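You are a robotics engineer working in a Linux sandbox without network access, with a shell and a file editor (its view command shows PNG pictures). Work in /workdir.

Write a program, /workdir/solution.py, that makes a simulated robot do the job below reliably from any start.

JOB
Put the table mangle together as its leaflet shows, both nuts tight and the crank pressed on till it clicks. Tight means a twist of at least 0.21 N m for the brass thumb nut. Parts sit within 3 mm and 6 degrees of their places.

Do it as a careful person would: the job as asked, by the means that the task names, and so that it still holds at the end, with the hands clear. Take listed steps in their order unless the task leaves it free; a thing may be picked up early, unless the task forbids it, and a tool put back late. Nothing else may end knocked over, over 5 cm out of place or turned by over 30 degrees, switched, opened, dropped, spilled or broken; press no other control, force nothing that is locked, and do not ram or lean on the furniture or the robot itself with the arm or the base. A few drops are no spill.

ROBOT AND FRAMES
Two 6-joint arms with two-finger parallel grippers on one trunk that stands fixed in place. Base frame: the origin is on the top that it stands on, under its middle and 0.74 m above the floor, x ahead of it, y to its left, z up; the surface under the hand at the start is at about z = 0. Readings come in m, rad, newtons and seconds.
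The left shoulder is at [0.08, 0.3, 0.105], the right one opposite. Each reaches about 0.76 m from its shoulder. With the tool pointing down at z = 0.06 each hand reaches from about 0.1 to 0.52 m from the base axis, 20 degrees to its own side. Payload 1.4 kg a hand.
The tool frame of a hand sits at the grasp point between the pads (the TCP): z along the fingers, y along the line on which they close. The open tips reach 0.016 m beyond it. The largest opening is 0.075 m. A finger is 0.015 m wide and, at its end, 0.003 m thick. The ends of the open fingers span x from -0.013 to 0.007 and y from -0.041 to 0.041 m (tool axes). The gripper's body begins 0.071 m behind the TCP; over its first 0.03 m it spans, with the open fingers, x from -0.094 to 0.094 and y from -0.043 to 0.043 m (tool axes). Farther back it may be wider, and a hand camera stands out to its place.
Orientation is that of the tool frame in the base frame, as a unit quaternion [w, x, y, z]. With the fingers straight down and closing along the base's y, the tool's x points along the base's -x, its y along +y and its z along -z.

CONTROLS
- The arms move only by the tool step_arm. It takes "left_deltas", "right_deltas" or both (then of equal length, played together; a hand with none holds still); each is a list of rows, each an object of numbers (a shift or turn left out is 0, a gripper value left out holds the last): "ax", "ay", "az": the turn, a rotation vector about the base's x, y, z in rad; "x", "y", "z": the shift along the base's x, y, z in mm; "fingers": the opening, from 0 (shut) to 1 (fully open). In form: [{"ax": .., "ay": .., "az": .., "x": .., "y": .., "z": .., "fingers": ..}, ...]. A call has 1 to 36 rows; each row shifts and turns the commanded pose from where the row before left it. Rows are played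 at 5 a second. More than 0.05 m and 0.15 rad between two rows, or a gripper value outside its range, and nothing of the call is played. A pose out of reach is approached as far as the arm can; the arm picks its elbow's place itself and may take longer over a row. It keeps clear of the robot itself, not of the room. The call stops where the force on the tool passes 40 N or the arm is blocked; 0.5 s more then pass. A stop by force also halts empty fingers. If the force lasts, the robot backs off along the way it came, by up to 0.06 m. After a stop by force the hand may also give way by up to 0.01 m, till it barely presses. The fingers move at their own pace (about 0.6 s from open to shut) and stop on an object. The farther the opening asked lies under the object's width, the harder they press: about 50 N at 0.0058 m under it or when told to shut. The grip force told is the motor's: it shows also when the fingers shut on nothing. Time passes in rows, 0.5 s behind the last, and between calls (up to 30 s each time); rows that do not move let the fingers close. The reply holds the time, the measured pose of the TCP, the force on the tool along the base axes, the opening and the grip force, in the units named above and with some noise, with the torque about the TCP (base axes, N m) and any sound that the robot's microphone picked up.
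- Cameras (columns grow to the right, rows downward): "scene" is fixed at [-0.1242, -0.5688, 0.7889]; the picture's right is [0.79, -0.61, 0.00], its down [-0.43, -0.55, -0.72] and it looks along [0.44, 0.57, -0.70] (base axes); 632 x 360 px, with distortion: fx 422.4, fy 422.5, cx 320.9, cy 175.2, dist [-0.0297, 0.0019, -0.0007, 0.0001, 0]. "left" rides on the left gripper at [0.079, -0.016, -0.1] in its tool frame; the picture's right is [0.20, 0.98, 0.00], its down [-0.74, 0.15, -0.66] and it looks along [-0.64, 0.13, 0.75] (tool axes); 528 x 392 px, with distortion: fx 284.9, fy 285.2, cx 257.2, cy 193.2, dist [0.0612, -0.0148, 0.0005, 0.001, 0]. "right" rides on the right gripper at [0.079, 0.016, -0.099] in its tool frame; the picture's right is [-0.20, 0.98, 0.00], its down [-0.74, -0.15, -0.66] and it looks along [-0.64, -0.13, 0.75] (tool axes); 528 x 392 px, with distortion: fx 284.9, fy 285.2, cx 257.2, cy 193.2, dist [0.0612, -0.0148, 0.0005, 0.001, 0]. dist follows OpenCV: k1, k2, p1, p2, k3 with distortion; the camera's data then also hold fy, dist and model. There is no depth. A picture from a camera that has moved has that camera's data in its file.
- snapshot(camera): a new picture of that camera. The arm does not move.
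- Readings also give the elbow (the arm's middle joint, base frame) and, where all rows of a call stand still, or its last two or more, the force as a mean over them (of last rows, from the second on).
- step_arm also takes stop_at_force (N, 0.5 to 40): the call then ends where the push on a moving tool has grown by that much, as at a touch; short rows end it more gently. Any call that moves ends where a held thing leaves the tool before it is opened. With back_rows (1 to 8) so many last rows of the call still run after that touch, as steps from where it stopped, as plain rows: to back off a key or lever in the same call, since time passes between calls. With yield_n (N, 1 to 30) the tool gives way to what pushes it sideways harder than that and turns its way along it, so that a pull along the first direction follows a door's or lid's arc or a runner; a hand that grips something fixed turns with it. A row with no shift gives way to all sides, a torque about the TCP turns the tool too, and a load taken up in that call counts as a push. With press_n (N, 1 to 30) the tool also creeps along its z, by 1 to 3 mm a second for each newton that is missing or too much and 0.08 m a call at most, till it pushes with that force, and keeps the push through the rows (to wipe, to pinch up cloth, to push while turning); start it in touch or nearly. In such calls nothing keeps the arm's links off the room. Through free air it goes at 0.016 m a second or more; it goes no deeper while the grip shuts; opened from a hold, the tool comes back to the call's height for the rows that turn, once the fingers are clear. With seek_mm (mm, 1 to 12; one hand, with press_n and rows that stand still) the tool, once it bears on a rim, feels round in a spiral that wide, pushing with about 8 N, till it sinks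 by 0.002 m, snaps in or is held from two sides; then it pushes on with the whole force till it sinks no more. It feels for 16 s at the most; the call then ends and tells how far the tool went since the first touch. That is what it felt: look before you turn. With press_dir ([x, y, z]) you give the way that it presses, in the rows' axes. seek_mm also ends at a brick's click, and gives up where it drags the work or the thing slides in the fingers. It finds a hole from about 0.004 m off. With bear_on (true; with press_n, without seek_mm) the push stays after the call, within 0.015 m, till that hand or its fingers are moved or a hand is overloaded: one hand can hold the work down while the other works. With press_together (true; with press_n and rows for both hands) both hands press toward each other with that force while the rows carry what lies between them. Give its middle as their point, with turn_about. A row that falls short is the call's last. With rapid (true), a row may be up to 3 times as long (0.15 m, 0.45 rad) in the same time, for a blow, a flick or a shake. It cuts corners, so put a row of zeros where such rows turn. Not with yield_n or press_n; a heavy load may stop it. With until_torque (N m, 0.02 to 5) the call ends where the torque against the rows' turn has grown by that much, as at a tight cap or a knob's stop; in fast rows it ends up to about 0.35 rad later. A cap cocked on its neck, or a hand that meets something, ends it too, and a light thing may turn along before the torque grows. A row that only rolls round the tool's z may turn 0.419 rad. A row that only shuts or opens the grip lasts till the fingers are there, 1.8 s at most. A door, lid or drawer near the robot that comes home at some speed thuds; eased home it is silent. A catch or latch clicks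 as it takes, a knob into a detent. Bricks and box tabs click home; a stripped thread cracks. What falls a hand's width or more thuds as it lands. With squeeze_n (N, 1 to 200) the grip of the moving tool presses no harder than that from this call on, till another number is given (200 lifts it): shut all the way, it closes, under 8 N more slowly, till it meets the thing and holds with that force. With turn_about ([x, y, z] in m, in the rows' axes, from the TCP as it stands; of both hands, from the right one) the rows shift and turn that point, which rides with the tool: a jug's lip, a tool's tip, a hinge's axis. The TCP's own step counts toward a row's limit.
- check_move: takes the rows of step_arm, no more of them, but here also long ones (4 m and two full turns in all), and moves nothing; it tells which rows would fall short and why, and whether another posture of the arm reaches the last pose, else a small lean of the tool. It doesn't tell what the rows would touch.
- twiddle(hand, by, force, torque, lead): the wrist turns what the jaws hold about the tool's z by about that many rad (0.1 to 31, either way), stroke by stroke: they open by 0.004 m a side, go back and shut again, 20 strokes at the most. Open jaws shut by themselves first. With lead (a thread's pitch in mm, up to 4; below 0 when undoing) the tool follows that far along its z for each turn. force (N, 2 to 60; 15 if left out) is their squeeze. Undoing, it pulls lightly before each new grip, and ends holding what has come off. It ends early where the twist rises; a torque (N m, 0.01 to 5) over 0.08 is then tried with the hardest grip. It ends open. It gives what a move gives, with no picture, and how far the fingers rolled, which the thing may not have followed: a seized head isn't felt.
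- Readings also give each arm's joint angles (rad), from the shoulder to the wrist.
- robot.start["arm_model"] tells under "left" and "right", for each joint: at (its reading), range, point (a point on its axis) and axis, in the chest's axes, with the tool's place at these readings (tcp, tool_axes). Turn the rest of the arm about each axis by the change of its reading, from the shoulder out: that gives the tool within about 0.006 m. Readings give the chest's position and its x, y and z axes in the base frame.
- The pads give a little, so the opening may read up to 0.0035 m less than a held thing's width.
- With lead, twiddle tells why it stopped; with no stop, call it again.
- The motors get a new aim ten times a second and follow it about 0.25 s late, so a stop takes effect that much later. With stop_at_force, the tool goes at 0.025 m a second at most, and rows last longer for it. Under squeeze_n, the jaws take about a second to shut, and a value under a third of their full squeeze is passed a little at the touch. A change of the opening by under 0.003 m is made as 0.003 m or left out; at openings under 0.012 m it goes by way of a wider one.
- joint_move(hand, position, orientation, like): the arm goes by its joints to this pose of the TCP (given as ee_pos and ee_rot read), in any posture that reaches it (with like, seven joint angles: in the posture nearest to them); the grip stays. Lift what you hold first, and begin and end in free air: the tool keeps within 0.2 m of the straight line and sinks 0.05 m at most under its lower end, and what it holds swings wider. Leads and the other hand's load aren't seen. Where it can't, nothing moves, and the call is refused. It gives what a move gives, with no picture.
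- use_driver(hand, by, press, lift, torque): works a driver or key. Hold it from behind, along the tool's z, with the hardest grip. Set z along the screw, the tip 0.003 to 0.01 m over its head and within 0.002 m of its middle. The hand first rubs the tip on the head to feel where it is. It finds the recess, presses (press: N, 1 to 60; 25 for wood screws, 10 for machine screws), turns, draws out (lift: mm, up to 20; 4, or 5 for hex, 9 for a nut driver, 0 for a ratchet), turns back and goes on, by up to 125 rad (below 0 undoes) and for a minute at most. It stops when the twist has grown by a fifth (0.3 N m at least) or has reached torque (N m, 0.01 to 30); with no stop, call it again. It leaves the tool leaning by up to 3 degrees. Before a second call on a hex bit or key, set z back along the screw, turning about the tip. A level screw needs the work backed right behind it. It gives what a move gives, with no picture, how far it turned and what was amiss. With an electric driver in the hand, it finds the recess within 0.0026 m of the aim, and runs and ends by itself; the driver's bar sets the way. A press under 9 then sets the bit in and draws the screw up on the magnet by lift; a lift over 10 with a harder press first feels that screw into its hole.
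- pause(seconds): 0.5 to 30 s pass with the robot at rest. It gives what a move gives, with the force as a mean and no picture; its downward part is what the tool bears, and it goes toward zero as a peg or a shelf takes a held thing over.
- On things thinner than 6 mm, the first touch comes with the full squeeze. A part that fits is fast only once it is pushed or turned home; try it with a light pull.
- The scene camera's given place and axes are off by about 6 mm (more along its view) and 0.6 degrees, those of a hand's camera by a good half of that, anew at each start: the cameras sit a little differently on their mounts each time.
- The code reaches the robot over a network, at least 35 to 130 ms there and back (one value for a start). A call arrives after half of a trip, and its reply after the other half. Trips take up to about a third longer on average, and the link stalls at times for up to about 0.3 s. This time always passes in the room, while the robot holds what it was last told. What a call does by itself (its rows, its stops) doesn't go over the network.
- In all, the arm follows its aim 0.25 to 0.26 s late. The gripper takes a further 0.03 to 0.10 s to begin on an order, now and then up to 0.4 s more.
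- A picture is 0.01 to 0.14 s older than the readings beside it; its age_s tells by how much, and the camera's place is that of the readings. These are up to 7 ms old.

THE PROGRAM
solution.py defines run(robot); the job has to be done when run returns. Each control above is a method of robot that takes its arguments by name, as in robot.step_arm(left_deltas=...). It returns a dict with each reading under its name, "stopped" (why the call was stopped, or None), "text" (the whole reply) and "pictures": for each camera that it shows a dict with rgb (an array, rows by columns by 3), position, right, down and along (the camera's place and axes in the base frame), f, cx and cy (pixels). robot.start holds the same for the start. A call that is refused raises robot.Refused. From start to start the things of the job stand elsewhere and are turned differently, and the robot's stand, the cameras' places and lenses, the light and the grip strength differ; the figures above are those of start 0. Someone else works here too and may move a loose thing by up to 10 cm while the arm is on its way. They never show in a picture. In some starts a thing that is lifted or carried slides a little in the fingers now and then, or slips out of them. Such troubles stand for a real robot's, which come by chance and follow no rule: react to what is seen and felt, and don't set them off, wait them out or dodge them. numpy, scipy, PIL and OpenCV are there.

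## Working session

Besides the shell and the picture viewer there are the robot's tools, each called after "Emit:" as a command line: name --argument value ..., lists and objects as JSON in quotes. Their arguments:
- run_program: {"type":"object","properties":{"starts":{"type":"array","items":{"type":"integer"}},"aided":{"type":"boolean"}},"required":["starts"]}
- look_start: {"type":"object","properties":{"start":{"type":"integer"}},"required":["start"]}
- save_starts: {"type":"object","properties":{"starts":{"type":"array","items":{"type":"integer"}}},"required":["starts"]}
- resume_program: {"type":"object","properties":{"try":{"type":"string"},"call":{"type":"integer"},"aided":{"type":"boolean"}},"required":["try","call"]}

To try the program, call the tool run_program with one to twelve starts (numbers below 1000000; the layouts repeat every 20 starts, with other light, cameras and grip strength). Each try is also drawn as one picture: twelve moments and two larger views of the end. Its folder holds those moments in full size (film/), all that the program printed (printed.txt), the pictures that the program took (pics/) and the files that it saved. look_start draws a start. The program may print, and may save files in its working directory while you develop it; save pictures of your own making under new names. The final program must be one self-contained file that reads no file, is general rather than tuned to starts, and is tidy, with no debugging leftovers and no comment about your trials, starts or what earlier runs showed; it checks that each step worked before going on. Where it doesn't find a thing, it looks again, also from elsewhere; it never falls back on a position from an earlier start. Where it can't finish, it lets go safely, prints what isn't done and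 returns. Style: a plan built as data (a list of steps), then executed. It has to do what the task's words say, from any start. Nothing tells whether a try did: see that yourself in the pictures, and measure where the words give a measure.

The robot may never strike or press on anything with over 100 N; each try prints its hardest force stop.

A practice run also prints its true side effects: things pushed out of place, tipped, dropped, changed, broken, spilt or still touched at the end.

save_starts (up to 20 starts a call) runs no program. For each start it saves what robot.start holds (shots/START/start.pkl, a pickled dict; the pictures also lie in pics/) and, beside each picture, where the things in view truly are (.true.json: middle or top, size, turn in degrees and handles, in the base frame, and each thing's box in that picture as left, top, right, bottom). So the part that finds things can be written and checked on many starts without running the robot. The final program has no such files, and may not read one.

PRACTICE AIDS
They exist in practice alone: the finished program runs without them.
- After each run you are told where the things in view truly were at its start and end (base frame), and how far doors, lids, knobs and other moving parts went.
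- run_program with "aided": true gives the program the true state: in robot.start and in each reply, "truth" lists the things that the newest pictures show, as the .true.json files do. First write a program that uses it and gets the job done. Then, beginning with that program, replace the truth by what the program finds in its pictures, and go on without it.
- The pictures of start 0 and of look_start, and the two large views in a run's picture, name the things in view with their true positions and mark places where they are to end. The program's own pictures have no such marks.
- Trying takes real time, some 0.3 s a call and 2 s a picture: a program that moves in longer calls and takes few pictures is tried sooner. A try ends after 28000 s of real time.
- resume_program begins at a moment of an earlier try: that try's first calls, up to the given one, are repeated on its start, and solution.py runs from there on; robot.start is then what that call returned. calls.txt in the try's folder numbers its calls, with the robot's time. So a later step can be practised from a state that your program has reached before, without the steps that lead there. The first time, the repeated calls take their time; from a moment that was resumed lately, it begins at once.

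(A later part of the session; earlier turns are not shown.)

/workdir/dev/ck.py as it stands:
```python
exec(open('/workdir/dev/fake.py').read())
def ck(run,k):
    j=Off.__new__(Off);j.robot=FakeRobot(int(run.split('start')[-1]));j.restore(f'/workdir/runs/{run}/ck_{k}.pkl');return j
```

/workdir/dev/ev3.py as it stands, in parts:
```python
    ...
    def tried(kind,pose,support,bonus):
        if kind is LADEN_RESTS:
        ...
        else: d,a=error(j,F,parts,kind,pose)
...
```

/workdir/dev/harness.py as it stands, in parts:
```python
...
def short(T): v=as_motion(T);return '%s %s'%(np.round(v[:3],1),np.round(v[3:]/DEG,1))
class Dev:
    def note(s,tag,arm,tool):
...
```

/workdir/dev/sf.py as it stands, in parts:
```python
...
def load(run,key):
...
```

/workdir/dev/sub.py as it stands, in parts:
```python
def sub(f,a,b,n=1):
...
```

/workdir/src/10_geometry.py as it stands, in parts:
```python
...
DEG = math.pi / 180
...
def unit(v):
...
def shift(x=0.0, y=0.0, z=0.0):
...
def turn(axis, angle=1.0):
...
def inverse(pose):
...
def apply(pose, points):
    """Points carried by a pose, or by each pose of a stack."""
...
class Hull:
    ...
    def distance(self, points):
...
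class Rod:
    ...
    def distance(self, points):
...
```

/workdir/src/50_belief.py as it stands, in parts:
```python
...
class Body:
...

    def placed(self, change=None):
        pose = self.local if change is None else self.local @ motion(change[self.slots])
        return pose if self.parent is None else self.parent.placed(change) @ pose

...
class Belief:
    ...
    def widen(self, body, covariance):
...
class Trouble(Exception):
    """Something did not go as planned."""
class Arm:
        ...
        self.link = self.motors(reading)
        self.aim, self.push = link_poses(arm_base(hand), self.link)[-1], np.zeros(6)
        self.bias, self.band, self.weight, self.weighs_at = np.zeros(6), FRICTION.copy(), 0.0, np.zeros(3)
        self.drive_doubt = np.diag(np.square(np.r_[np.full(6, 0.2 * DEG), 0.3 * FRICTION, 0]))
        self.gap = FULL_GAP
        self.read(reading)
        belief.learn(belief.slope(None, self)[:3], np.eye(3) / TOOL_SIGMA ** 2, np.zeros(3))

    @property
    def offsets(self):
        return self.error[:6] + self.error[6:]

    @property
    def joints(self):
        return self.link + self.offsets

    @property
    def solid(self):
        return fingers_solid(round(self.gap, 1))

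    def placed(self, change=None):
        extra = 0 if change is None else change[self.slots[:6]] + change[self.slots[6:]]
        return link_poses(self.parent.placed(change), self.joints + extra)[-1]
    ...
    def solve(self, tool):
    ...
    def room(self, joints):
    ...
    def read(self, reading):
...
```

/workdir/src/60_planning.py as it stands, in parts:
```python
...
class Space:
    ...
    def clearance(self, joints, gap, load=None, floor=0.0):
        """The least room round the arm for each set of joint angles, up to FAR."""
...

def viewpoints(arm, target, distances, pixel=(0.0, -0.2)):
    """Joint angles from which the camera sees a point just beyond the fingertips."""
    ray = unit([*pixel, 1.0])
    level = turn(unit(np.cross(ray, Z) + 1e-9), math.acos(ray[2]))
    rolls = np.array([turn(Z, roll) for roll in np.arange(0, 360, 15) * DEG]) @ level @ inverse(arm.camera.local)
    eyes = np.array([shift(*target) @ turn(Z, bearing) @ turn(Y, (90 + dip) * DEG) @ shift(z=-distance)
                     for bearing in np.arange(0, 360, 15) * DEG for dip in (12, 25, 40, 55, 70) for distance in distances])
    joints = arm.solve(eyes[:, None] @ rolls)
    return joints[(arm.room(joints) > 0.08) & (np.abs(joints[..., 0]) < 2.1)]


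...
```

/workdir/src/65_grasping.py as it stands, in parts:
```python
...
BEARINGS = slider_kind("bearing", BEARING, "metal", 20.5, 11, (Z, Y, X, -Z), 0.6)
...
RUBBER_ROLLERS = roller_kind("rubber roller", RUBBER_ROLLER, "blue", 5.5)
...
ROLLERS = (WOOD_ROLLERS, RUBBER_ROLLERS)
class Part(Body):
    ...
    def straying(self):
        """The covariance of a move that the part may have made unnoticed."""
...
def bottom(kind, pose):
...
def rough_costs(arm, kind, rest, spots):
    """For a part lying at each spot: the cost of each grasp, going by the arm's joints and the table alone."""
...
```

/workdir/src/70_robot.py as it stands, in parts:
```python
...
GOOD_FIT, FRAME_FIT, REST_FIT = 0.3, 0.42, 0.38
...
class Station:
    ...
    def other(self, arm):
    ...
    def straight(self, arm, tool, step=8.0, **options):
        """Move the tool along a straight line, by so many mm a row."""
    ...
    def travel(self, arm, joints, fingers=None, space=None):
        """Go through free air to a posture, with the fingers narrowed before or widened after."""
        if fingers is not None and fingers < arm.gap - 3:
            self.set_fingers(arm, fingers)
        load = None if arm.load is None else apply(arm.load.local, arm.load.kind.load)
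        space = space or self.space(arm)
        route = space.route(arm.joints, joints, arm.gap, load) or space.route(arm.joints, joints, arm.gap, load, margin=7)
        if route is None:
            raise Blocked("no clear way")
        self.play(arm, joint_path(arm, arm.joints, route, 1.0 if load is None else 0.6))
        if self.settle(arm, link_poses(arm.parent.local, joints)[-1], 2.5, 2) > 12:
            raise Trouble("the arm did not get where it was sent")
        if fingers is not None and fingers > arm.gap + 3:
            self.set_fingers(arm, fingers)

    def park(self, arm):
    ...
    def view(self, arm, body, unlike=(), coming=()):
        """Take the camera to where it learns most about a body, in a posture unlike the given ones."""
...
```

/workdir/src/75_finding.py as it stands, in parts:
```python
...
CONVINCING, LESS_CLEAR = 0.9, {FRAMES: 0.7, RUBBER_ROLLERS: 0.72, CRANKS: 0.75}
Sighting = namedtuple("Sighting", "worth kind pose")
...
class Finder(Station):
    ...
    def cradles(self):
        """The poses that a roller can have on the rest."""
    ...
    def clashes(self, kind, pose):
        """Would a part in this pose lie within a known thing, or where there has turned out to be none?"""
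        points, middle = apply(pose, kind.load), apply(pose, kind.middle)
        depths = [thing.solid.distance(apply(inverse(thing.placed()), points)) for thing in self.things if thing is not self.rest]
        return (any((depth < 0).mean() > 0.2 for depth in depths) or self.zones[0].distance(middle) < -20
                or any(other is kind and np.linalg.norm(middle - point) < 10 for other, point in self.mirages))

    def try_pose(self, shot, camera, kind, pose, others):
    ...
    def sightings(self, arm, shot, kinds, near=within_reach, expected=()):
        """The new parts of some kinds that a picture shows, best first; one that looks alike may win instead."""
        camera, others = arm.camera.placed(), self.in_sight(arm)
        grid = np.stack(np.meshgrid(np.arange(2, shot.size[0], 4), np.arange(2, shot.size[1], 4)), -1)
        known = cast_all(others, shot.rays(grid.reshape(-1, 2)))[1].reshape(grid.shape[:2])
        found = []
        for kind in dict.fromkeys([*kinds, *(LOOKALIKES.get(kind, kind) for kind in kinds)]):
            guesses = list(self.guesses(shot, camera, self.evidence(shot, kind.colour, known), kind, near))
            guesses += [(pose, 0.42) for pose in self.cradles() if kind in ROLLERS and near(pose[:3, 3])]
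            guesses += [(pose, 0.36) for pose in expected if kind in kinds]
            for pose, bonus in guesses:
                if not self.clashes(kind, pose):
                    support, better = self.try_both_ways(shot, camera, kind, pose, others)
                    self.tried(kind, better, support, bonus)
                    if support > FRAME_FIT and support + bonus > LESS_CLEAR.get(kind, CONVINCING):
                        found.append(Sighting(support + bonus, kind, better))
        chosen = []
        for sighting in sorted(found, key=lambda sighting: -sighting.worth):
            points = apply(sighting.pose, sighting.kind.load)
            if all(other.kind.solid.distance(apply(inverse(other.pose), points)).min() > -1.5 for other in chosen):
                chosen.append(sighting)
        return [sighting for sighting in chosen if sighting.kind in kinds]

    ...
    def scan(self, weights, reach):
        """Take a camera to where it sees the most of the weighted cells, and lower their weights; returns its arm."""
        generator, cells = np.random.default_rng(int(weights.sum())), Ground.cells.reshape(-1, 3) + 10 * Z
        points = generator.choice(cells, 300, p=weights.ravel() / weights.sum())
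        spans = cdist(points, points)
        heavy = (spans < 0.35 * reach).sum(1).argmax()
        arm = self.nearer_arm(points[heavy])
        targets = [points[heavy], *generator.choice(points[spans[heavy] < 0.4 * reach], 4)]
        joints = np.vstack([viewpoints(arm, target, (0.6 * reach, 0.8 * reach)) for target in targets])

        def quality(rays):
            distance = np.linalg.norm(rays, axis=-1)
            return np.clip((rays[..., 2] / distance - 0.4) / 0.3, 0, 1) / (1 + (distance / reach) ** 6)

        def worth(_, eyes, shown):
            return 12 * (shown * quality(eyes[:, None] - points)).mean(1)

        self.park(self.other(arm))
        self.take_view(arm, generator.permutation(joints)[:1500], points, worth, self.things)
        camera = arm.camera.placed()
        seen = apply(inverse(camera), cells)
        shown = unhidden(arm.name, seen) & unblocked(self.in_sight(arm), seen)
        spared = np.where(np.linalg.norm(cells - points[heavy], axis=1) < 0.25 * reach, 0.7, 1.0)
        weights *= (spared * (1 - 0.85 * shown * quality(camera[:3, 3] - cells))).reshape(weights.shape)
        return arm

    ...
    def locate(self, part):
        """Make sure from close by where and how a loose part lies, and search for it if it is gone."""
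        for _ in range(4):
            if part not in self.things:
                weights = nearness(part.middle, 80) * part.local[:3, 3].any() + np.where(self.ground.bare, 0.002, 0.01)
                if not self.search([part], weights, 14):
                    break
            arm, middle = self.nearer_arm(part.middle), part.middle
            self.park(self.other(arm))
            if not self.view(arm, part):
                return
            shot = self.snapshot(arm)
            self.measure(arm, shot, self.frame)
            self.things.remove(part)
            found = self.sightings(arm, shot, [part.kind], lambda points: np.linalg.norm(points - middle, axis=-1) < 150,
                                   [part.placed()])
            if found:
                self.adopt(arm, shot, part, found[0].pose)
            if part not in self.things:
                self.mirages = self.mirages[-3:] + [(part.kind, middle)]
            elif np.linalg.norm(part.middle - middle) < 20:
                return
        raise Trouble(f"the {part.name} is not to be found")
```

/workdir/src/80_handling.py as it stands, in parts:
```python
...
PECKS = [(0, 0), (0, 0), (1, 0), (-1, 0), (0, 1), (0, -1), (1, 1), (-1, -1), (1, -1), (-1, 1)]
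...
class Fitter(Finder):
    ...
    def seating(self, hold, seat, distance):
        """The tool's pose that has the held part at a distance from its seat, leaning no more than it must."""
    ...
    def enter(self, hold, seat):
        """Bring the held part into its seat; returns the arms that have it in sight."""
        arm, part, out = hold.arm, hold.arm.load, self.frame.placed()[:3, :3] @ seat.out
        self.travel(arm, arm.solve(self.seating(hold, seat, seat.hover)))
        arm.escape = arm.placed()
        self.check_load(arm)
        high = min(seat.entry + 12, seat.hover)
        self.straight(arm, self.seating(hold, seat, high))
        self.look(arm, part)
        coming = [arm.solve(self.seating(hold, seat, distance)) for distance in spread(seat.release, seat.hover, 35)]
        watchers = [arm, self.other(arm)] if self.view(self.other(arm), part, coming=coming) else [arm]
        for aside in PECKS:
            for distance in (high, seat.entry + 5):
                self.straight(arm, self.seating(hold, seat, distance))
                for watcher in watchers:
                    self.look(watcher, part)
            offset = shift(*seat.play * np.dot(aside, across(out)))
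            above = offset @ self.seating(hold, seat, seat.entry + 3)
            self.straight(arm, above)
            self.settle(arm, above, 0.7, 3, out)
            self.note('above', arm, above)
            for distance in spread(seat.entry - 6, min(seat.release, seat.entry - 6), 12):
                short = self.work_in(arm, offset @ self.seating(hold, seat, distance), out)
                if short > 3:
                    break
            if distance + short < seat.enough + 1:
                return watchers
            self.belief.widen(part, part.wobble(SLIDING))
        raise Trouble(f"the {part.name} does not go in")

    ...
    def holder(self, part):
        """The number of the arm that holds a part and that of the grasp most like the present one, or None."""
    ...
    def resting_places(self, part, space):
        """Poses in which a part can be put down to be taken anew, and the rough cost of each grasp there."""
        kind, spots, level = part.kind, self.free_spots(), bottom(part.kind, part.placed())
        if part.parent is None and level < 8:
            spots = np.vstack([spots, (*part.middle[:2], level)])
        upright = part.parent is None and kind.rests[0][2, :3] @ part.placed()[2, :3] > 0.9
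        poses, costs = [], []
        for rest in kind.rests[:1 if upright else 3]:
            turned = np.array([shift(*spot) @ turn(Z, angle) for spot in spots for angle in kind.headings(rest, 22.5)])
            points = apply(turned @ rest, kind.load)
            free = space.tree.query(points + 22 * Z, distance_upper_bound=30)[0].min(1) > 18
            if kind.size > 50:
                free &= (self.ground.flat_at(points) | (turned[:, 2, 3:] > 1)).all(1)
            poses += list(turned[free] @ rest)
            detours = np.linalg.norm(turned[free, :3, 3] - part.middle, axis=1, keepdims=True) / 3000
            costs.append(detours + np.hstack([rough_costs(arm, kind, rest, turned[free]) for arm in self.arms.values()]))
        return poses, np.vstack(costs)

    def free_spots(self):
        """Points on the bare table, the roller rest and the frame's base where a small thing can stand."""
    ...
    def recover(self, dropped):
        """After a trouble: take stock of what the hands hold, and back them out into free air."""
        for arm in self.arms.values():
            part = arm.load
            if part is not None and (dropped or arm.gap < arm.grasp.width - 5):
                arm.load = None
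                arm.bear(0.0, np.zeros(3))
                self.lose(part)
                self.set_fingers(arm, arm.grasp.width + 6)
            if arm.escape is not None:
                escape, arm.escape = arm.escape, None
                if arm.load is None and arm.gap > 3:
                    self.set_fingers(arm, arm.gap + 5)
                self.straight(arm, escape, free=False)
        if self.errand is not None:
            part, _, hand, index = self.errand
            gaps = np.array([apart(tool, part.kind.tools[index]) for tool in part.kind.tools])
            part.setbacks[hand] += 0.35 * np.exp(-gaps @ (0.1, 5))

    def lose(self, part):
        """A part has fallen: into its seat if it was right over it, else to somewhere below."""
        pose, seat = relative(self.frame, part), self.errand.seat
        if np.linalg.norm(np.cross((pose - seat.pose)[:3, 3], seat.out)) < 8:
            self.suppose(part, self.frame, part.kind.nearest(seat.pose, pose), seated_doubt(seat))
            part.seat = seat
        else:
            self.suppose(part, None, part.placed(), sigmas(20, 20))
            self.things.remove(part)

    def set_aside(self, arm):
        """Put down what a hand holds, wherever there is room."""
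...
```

```bash
cd /workdir && cat > /tmp/e.py <<'E'
exec(open('/workdir/dev/sub.py').read())
sub('src/60_planning.py','''def viewpoints(arm, target, distances, pixel=(0.0, -0.2)):
    """Joint angles from which the camera sees a point just beyond the fingertips."""
    ray = unit([*pixel, 1.0])
    level = turn(unit(np.cross(ray, Z) + 1e-9), math.acos(ray[2]))
    rolls = np.array([turn(Z, roll) for roll in np.arange(0, 360, 15) * DEG]) @ level @ inverse(arm.camera.local)
''','''def viewpoints(arm, target, distances):
    """Joint angles from which the camera sees a point just beyond the fingertips, or beside them."""
    rays = [(unit([0, -0.2, 1]), 15), (unit([-0.6, -0.3, 1]), 40), (unit([0.6, -0.3, 1]), 40)]
    rolls = np.array([turn(Z, roll) @ turn(unit(np.cross(ray, Z)), math.acos(ray[2]))
                      for ray, step in rays for roll in np.arange(0, 360, step) * DEG]) @ inverse(arm.camera.local)
''')
F='src/75_finding.py'
sub(F,'''        """Would a part in this pose lie within a known thing, or where there has turned out to be none?"""''','''        """Would a part in this pose lie within a known thing?"""''')
sub(F,'''        return (any((depth < 0).mean() > 0.2 for depth in depths) or self.zones[0].distance(middle) < -20
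                or any(other is kind and np.linalg.norm(middle - point) < 10 for other, point in self.mirages))
''','''        return any((depth < 0).mean() > 0.2 for depth in depths) or self.zones[0].distance(middle) < -20

    def refuted(self, kind, pose):
        """How often a closer look has not shown such a part here."""
        return sum(other is kind and np.linalg.norm(apply(pose, kind.middle) - point) < 15 for other, point in self.mirages)
''')
sub(F,'''                    self.tried(kind, better, support, bonus)
                    if support > FRAME_FIT and support + bonus > LESS_CLEAR.get(kind, CONVINCING):
                        found.append(Sighting(support + bonus, kind, better))
''','''                    self.tried(kind, better, support, bonus)
                    worth = support + bonus - 0.1 * self.refuted(kind, better)
                    if support > FRAME_FIT and worth > LESS_CLEAR.get(kind, CONVINCING):
                        found.append(Sighting(worth, kind, better))
''')
sub(F,'self.mirages = self.mirages[-3:] + [(part.kind, middle)]','self.mirages.append((part.kind, middle))')
sub(F,'''            self.park(self.other(arm))
            if not self.view(arm, part):
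                return
''','''            self.park(self.other(arm))
            if not self.view(arm, part):
                arm = self.other(arm)
                self.park(self.other(arm))
                self.view(arm, part)
''')
F='src/80_handling.py'
sub(F,'''        for aside in PECKS:
''','''        bumps = 0
        for aside in PECKS:
            if arm.room(arm.solve(self.seating(hold, seat, seat.entry))) < 0.01:
                raise Trouble(f"the {part.name} has turned too far in the fingers")
''')
sub(F,'''            self.note('above', arm, above)
''','''            self.note('above', arm, above)
            if (arm.placed() - above)[:3, 3] @ out > 6:
                bumps += 1
                if bumps > 1:
                    break
                self.belief.widen(part, part.straying())
                continue
''')
sub(F,'''        kind, spots, level = part.kind, self.free_spots(), bottom(part.kind, part.placed())
''','''        kind, spots, level = part.kind, self.free_spots(), bottom(part.kind, part.placed())
        if kind in ROLLERS:
            turned = np.array([pose @ shift(z=-22) for pose in self.cradles() if not self.clashes(kind, pose)]).reshape(-1, 4, 4)
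            return turned @ kind.rests[0], np.hstack([rough_costs(arm, kind, kind.rests[0], turned) for arm in self.arms.values()])
''')
sub(F,'''                self.straight(arm, escape, free=False)
''','''                self.straight(arm, escape, free=False)
            self.unwedge(arm)
''')
sub(F,'''            part.setbacks[hand] += 0.35 * np.exp(-gaps @ (0.1, 5))
''','''            part.setbacks[hand] += 0.35 * np.exp(-gaps @ (0.1, 5))
            if self.holder(part) and part.setbacks[hand, index] > 0.6:
                self.set_aside(part.parent)

    def unwedge(self, arm):
        """Raise a hand that has no room to move off in."""
        space, raised = self.space(arm), shift(z=25) @ arm.placed()
        if space.clearance(arm.joints, arm.gap, arm.burden) < 2 and arm.room(arm.solve(raised)) > 0.02:
            before, after = space.clearance(np.array([arm.joints, arm.solve(raised)]), arm.gap)
            if after >= min(before, 5):
                self.straight(arm, raised, 4, free=False)
''')
sub('src/70_robot.py','''        load = None if arm.load is None else apply(arm.load.local, arm.load.kind.load)
        space = space or self.space(arm)
''','''        space, load = space or self.space(arm), arm.burden
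''')
sub('src/50_belief.py','''    def placed(self, change=None):
        extra =''','''    @property
    def burden(self):
        """Points on the load, in the tool's frame."""
        return None if self.load is None else apply(self.load.local, self.load.kind.load)

    def placed(self, change=None):
        extra =''')
E
python3 /tmp/e.py; cat > /tmp/t.py <<'E'
exec(open('/workdir/dev/ck.py').read())
j=ck('022_start5',5);p=[p for p in j.parts if p.kind is BEARINGS and not p.seat][0]
arm=j.arms['right'];t=time.time();print(j.view(arm,p),time.time()-t,apply(inverse(arm.camera.placed()),p.middle))
j=ck('022_start11',7);p=[p for p in j.parts if p.kind is RUBBER_ROLLERS][0];j.things.remove(p);ps,c=j.resting_places(p,j.space(arm));print([short(x) for x in ps],c.min(1))
E
export OMP_NUM_THREADS=1; python3 /tmp/t.py; python3 dev/ev3.py '02[12]_*' 2>&1 | cut -c1-400;  for s in 2 16; do grep -e "^STEP" -e "REL seat" -e PLAN -e STRAYED -e TROUBLE runs/022_start$s/log.txt | sed -n '5,70p' | cut -c1-110; done | head -90
```

```text
True 0.4176042079925537 [104.05 -53.19 175.  ]
['[224.4  57.5  36.2] [0.  0.  0.3]', '[300.4  58.   36.2] [0.  0.  0.3]'] [0.32 0.32]
frame TRUE 0.61/0.31 0.63/0.23 0.59/0.26 0.58/0.26 0.57/0.24 0.61/0.19 0.56/0.24 0.53/0.21 0.22/0.22
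    false sup 0.31 bonus 0.25 5:22 err 54/2
    false sup 0.30 bonus 0.23 16:16 err 48/11
    false sup 0.26 bonus 0.25 16:20 err 49/11
    false sup 0.24 bonus 0.24 5:19 err 51/8
    false sup 0.23 bonus 0.25 16:19 err 56/11
    false sup 0.23 bonus 0.24 5:16 err 53/1
wooden roller TRUE 0.91/0.42 0.86/0.42 0.86/0.42 0.84/0.42 0.84/0.42 0.82/0.42 0.80/0.42 0.77/0.42 0.76/0.42 0.76/0.42 0.76/0.42 0.75/0.42 0.74/0.42 0.72/0.42 0.72/0.42 0.71/0.42 0.71/0.42 0.68/0.42 0.91/0.19 0.65/0.42 0.60/0.42 0.53/0.42 0.40/0.42 0.39/0.42 0.39/0.42
    false sup 0.70 bonus 0.42 11:263 err 26/0
    false sup 0.76 bonus 0.21 16:60 err 9/0
    false sup 0.61 bonus 0.31 11:48 err 291/80
    false sup 0.64 bonus 0.27 11:84 err 832/89
    false sup 0.47 bonus 0.42 11:271 err 23/0
    false sup 0.46 bonus 0.42 11:258 err 8/0
feed board TRUE 0.89/0.36 0.87/0.34 0.87/0.33 0.87/0.33 0.84/0.36 0.82/0.37 0.87/0.32 0.84/0.34 0.82/0.35 0.82/0.34 0.80/0.36 0.80/0.35 0.78/0.37 0.82/0.33 0.79/0.36 0.79/0.36 0.84/0.30 0.80/0.35 0.84/0.30 0.84/0.30 0.80/0.34 0.84/0.30 0.75/0.37 0.74/0.37 0.78/0.33 0.78/0.33 0.73/0.37 0.78/0.32 0.77/0.32 0.76/0.33 0.77/0.31 0.76/0.33 0.71/0.37 0.70/0.38 0.71/0.36 0.76/0.31 0.77/0.29 0.70/0.36 0.72
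    false sup 0.51 bonus 0.34 5:96 err 7/1
    false sup 0.54 bonus 0.31 16:51 err 37/0
    false sup 0.50 bonus 0.34 11:44 err 30/0
    false sup 0.60 bonus 0.23 5:71 err 948/177
    false sup 0.48 bonus 0.34 0:71 err 32/1
    false sup 0.57 bonus 0.24 16:71 err 993/173
rubber roller TRUE 0.86/0.43 0.86/0.41 0.86/0.40 0.88/0.38 0.84/0.41 0.88/0.37 0.82/0.43 0.87/0.37 0.94/0.30 0.90/0.33 0.83/0.40 0.89/0.33 0.89/0.33 0.89/0.33 0.82/0.38 0.84/0.36 0.78/0.42 0.82/0.37 0.78/0.40 0.74/0.43 0.77/0.39 0.79/0.37 0.79/0.36 0.74/0.40 0.81/0.32 0.74/0.39 0.79/0.33 0.69/0.42 0.68/0.38 0.71/0.32 0.69/0.35 0.72/0.29 0.65/0.36 0.65/0.36 0.66/0.33 0.66/0.32 0.66/0.33 0.67/0.28 0
    false sup 0.86 bonus 0.40 11:287 err 7/180
    false sup 0.88 bonus 0.32 2:66 err 31/180
    false sup 0.66 bonus 0.32 2:215 err 19/0
    false sup 0.66 bonus 0.32 2:215 err 18/0
    false sup 0.61 bonus 0.28 2:213 err 30/0
    false sup 0.52 bonus 0.27 16:197 err 35/0
roller rest TRUE 0.84/0.00 0.82/0.00 0.82/0.00 0.80/0.00 0.80/0.00 0.79/0.00 0.79/0.00 0.76/0.00 0.75/0.00 0.75/0.00 0.75/0.00 0.72/0.00 0.72/0.00 0.70/0.00 0.70/0.00 0.69/0.00 0.67/0.00 0.66/0.00 0.64/0.00 0.64/0.00 0.62/0.00 0.60/0.00 0.59/0.00 0.58/0.00 0.57/0.00 0.56/0.00 0.53/0.00 0.50/0.00 0.49/0.00 0.48/0.00 0.47/0.00 0.47/0.00 0.46/0.00 0.45/0.00 0.43/0.00 0.42/0.00 0.41/0.00 0.39/0.00 0.3
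    false sup 0.53 bonus 0.00 16:197 err 26/0
    false sup 0.20 bonus 0.00 11:69 err 57/180
    false sup 0.16 bonus 0.00 16:49 err 76/180
    false sup 0.12 bonus 0.00 11:61 err 57/179
    false sup 0.10 bonus 0.00 5:96 err 76/180
STEP 4 fit the right bearing #85 t271
  PLAN 1.3 RR [(257, -329, 1)] w15 pick 0/0.46 seat 22/0.23
TROUBLE #93 fit the right bearing: the bearing is not where it was 
  PLAN 0.7 R [] w15 pick 23/0.54 seat 22/0.23
  REL seat True bearing [   0.1 -124.1   35.1] [-0.2  0.1  0.1]
STEP 5 fit the left bearing #134 t347
  PLAN 1.5 RL [(120, -150, 0)] w15 pick 0/0.46 seat 22/0.28
  PLAN 0.7 L [] w15 pick 23/0.52 seat 22/0.28
  REL seat True bearing [ -0.  123.9  35.1] [ -0.3   0.5 179.8]
STEP 6 fit the wooden roller #210 t483
TROUBLE #213 fit the wooden roller: no way to bring the wooden roller to its place 
  PLAN 0.7 L [] w44 pick 15/0.65 seat 33/0.49
  REL seat True wooden roller [ 0.8  0.6 58.1] [ -0.1 149.8   0.7]
STEP 7 fit the rubber roller #260 t565
  PLAN 0.7 L [] w44 pick 15/0.59 seat 33/0.49
  REL seat True rubber roller [  0.6  -0.1 102.2] [ -0.1 149.8  -0. ]
STEP 8 fit the right pressure block #302 t632
  PLAN 0.7 R [] w15 pick 23/0.69 seat 23/0.22
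  REL seat True pressure block [  -0.7 -124.   101.6] [ 0.6 -0.8  0.3]
STEP 9 fit the left pressure block #339 t682
  PLAN 1.5 RL [(258, -74, 6)] w15 pick 0/0.44 seat 23/0.26
  PLAN 0.7 L [] w15 pick 22/0.77 seat 23/0.26
  REL seat True pressure block [ -0.3 124.5 101.1] [ 1.7 -1.1 -0.3]
STEP 10 fit the right spring #402 t781
  PLAN 0.7 R [] w16 pick 22/0.84 seat 23/0.29
  REL seat True spring [  -1.8 -124.7  126.7] [-1.  -1.5 15. ]
STEP 11 fit the left spring #442 t844
  PLAN 1.4 RL [(258, -74, 5)] w16 pick 0/0.42 seat 23/0.33
  PLAN 0.7 L [] w16 pick 22/0.80 seat 23/0.33
  REL seat True spring [ -0.8 124.1 125.6] [ -1.1  -0.6 164.9]
STEP 12 fit the top beam #498 t947
  PLAN 1.1 L [] w60 pick 40/0.39 seat 40/0.19
  REL seat True top beam [ -0.4   0.5 155.1] [ 0.1  0.8 -0.2]
STEP 13 fit the right nut #538 t1008
  PLAN 0.7 R [] w28 pick 30/0.89 seat 30/0.37
  REL seat True nut [  22.2 -123.9  171.6] [  -1.6    0.4 -150.1]
STEP 14 fit the left nut #576 t1063
  PLAN 0.8 R [] w28 pick 45/0.57 seat 45/0.19
  REL seat True nut [-22.8 124.4 171.2] [ 1.2  1.7 44.9]
STEP 15 tighten the right nut #610 t1118
STEP 16 tighten the left nut #762 t1390
STEP 17 fit the front feed board #906 t1656
  PLAN 0.7 L [] w12 pick 10/0.60 seat 10/0.21
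  REL seat True feed board [-52.1   0.2  66.6] [ -1.   0. 180.]
STEP 18 fit the rear feed board #943 t1715
  PLAN 1.8 LR [(315, 308, 5)] w12 pick 0/0.45 seat 50/0.28
TROUBLE #963 fit the rear feed board: math domain error 
  PLAN 2.0 LR [(245, 48, 6)] w12 pick held seat 50/0.28
TROUBLE #964 fit the rear feed board: math domain error 
  PLAN 2.2 LR [(245, 48, 6)] w12 pick held seat 50/0.28
TROUBLE #966 fit the rear feed board: math domain error 
  PLAN 2.6 LR [(245, 48, 6)] w12 pick held seat 50/0.28
TROUBLE #968 fit the rear feed board: row 1 steps farther than a row can; nothing moved 
  PLAN 2.9 LR [(245, 48, 6)] w12 pick held seat 50/0.28
TROUBLE #969 fit the rear feed board: math domain error 
  PLAN 3.3 LR [(245, 48, 6)] w12 pick held seat 50/0.28
  PLAN 1.2 R [] w12 pick 50/0.58 seat 50/0.28
TROUBLE #981 fit the rear feed board: the arm did not get where it was sent 
TROUBLE #982 fit the rear feed board: row 1 steps farther than a row can; nothing moved 
STEP 4 fit the right bearing #78 t235
  PLAN 1.3 RR [(239, -291, 1)] w15 pick 0/0.43 seat 30/0.32
  PLAN 0.7 R [] w15 pick 30/0.37 seat 30/0.32
    STRAYED bearing 0.68 [-2.6 -0.4  2.3] [ 1.4 -0.9 -0.3]
    STRAYED bearing 0.54 [ 4.1 -2.2  1.1] [0.1 0.4 0.1]
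  REL seat True bearing [  -0.  -124.    35.6] [ -0.3   0.2 179.9]
STEP 5 fit the left bearing #133 t304
  PLAN 1.5 RL [(210, -180, 0)] w15 pick 0/0.43 seat 23/0.32
  PLAN 0.7 L [] w15 pick 22/0.50 seat 23/0.32
  REL seat True bearing [  0.  124.1  35.3] [  -0.     0.8 -179.9]
STEP 6 fit the wooden roller #193 t404
  PLAN 0.7 L [] w44 pick 15/0.66 seat 33/0.52
  REL seat True wooden roller [ 0.3  0.5 59.1] [ -0.1 149.6   0.5]
STEP 7 fit the rubber roller #239 t473
  PLAN 0.7 L [] w44 pick 15/0.61 seat 33/0.52
  REL seat True rubber roller [  0.5  -0.2 102.3] [ -0.  149.8   0.3]
STEP 8 fit the right pressure block #282 t535
  PLAN 0.7 R [] w15 pick 30/0.50 seat 30/0.30
  REL seat True pressure block [   0.1 -124.7  101.4] [ -3.1   2.8 179.9]
STEP 9 fit the left pressure block #326 t597
  PLAN 1.4 RL [(270, -179, 0)] w15 pick 0/0.41 seat 23/0.30
  PLAN 0.7 L [] w15 pick 22/0.31 seat 23/0.30
  REL seat True pressure block [ -0.2 124.8 101.2] [ -2.1  -2.7 179.7]
STEP 10 fit the right spring #385 t690
  PLAN 0.7 R [] w16 pick 30/0.66 seat 30/0.39
  REL seat True spring [  -1.4 -124.5  126.3] [-0.8 -0.9 15. ]
STEP 11 fit the left spring #445 t772
  PLAN 1.4 RL [(270, -180, 0)] w16 pick 0/0.39 seat 23/0.37
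  PLAN 0.7 L [] w16 pick 22/0.35 seat 23/0.37
  REL seat True spring [ -1.3 124.8 125.8] [ -2.4  -0.3 165. ]
STEP 12 fit the top beam #502 t866
```

```bash
cd /workdir; wc -l src/*.py; cat dev/mk.sh; ls runs | tail -8
```

```text
   294 src/10_geometry.py
    87 src/20_models.py
   247 src/30_vision.py
    45 src/35_table.py
   116 src/40_arm.py
   227 src/50_belief.py
   153 src/60_planning.py
   268 src/65_grasping.py
   219 src/70_robot.py
   283 src/75_finding.py
   366 src/80_handling.py
   160 src/85_fastening.py
    65 src/90_plan.py
  2530 total
#!/bin/bash
# mk.sh 'python overrides' : build solution.py from the modules + harness + dev/main.py
cd /workdir; (cat src/[0-9]*.py dev/harness.py dev/main.py; echo "$1") > solution.py; python3 -m py_compile solution.py
021_start0
021_start11
021_start16
021_start5
022_start11
022_start16
022_start2
022_start5
```

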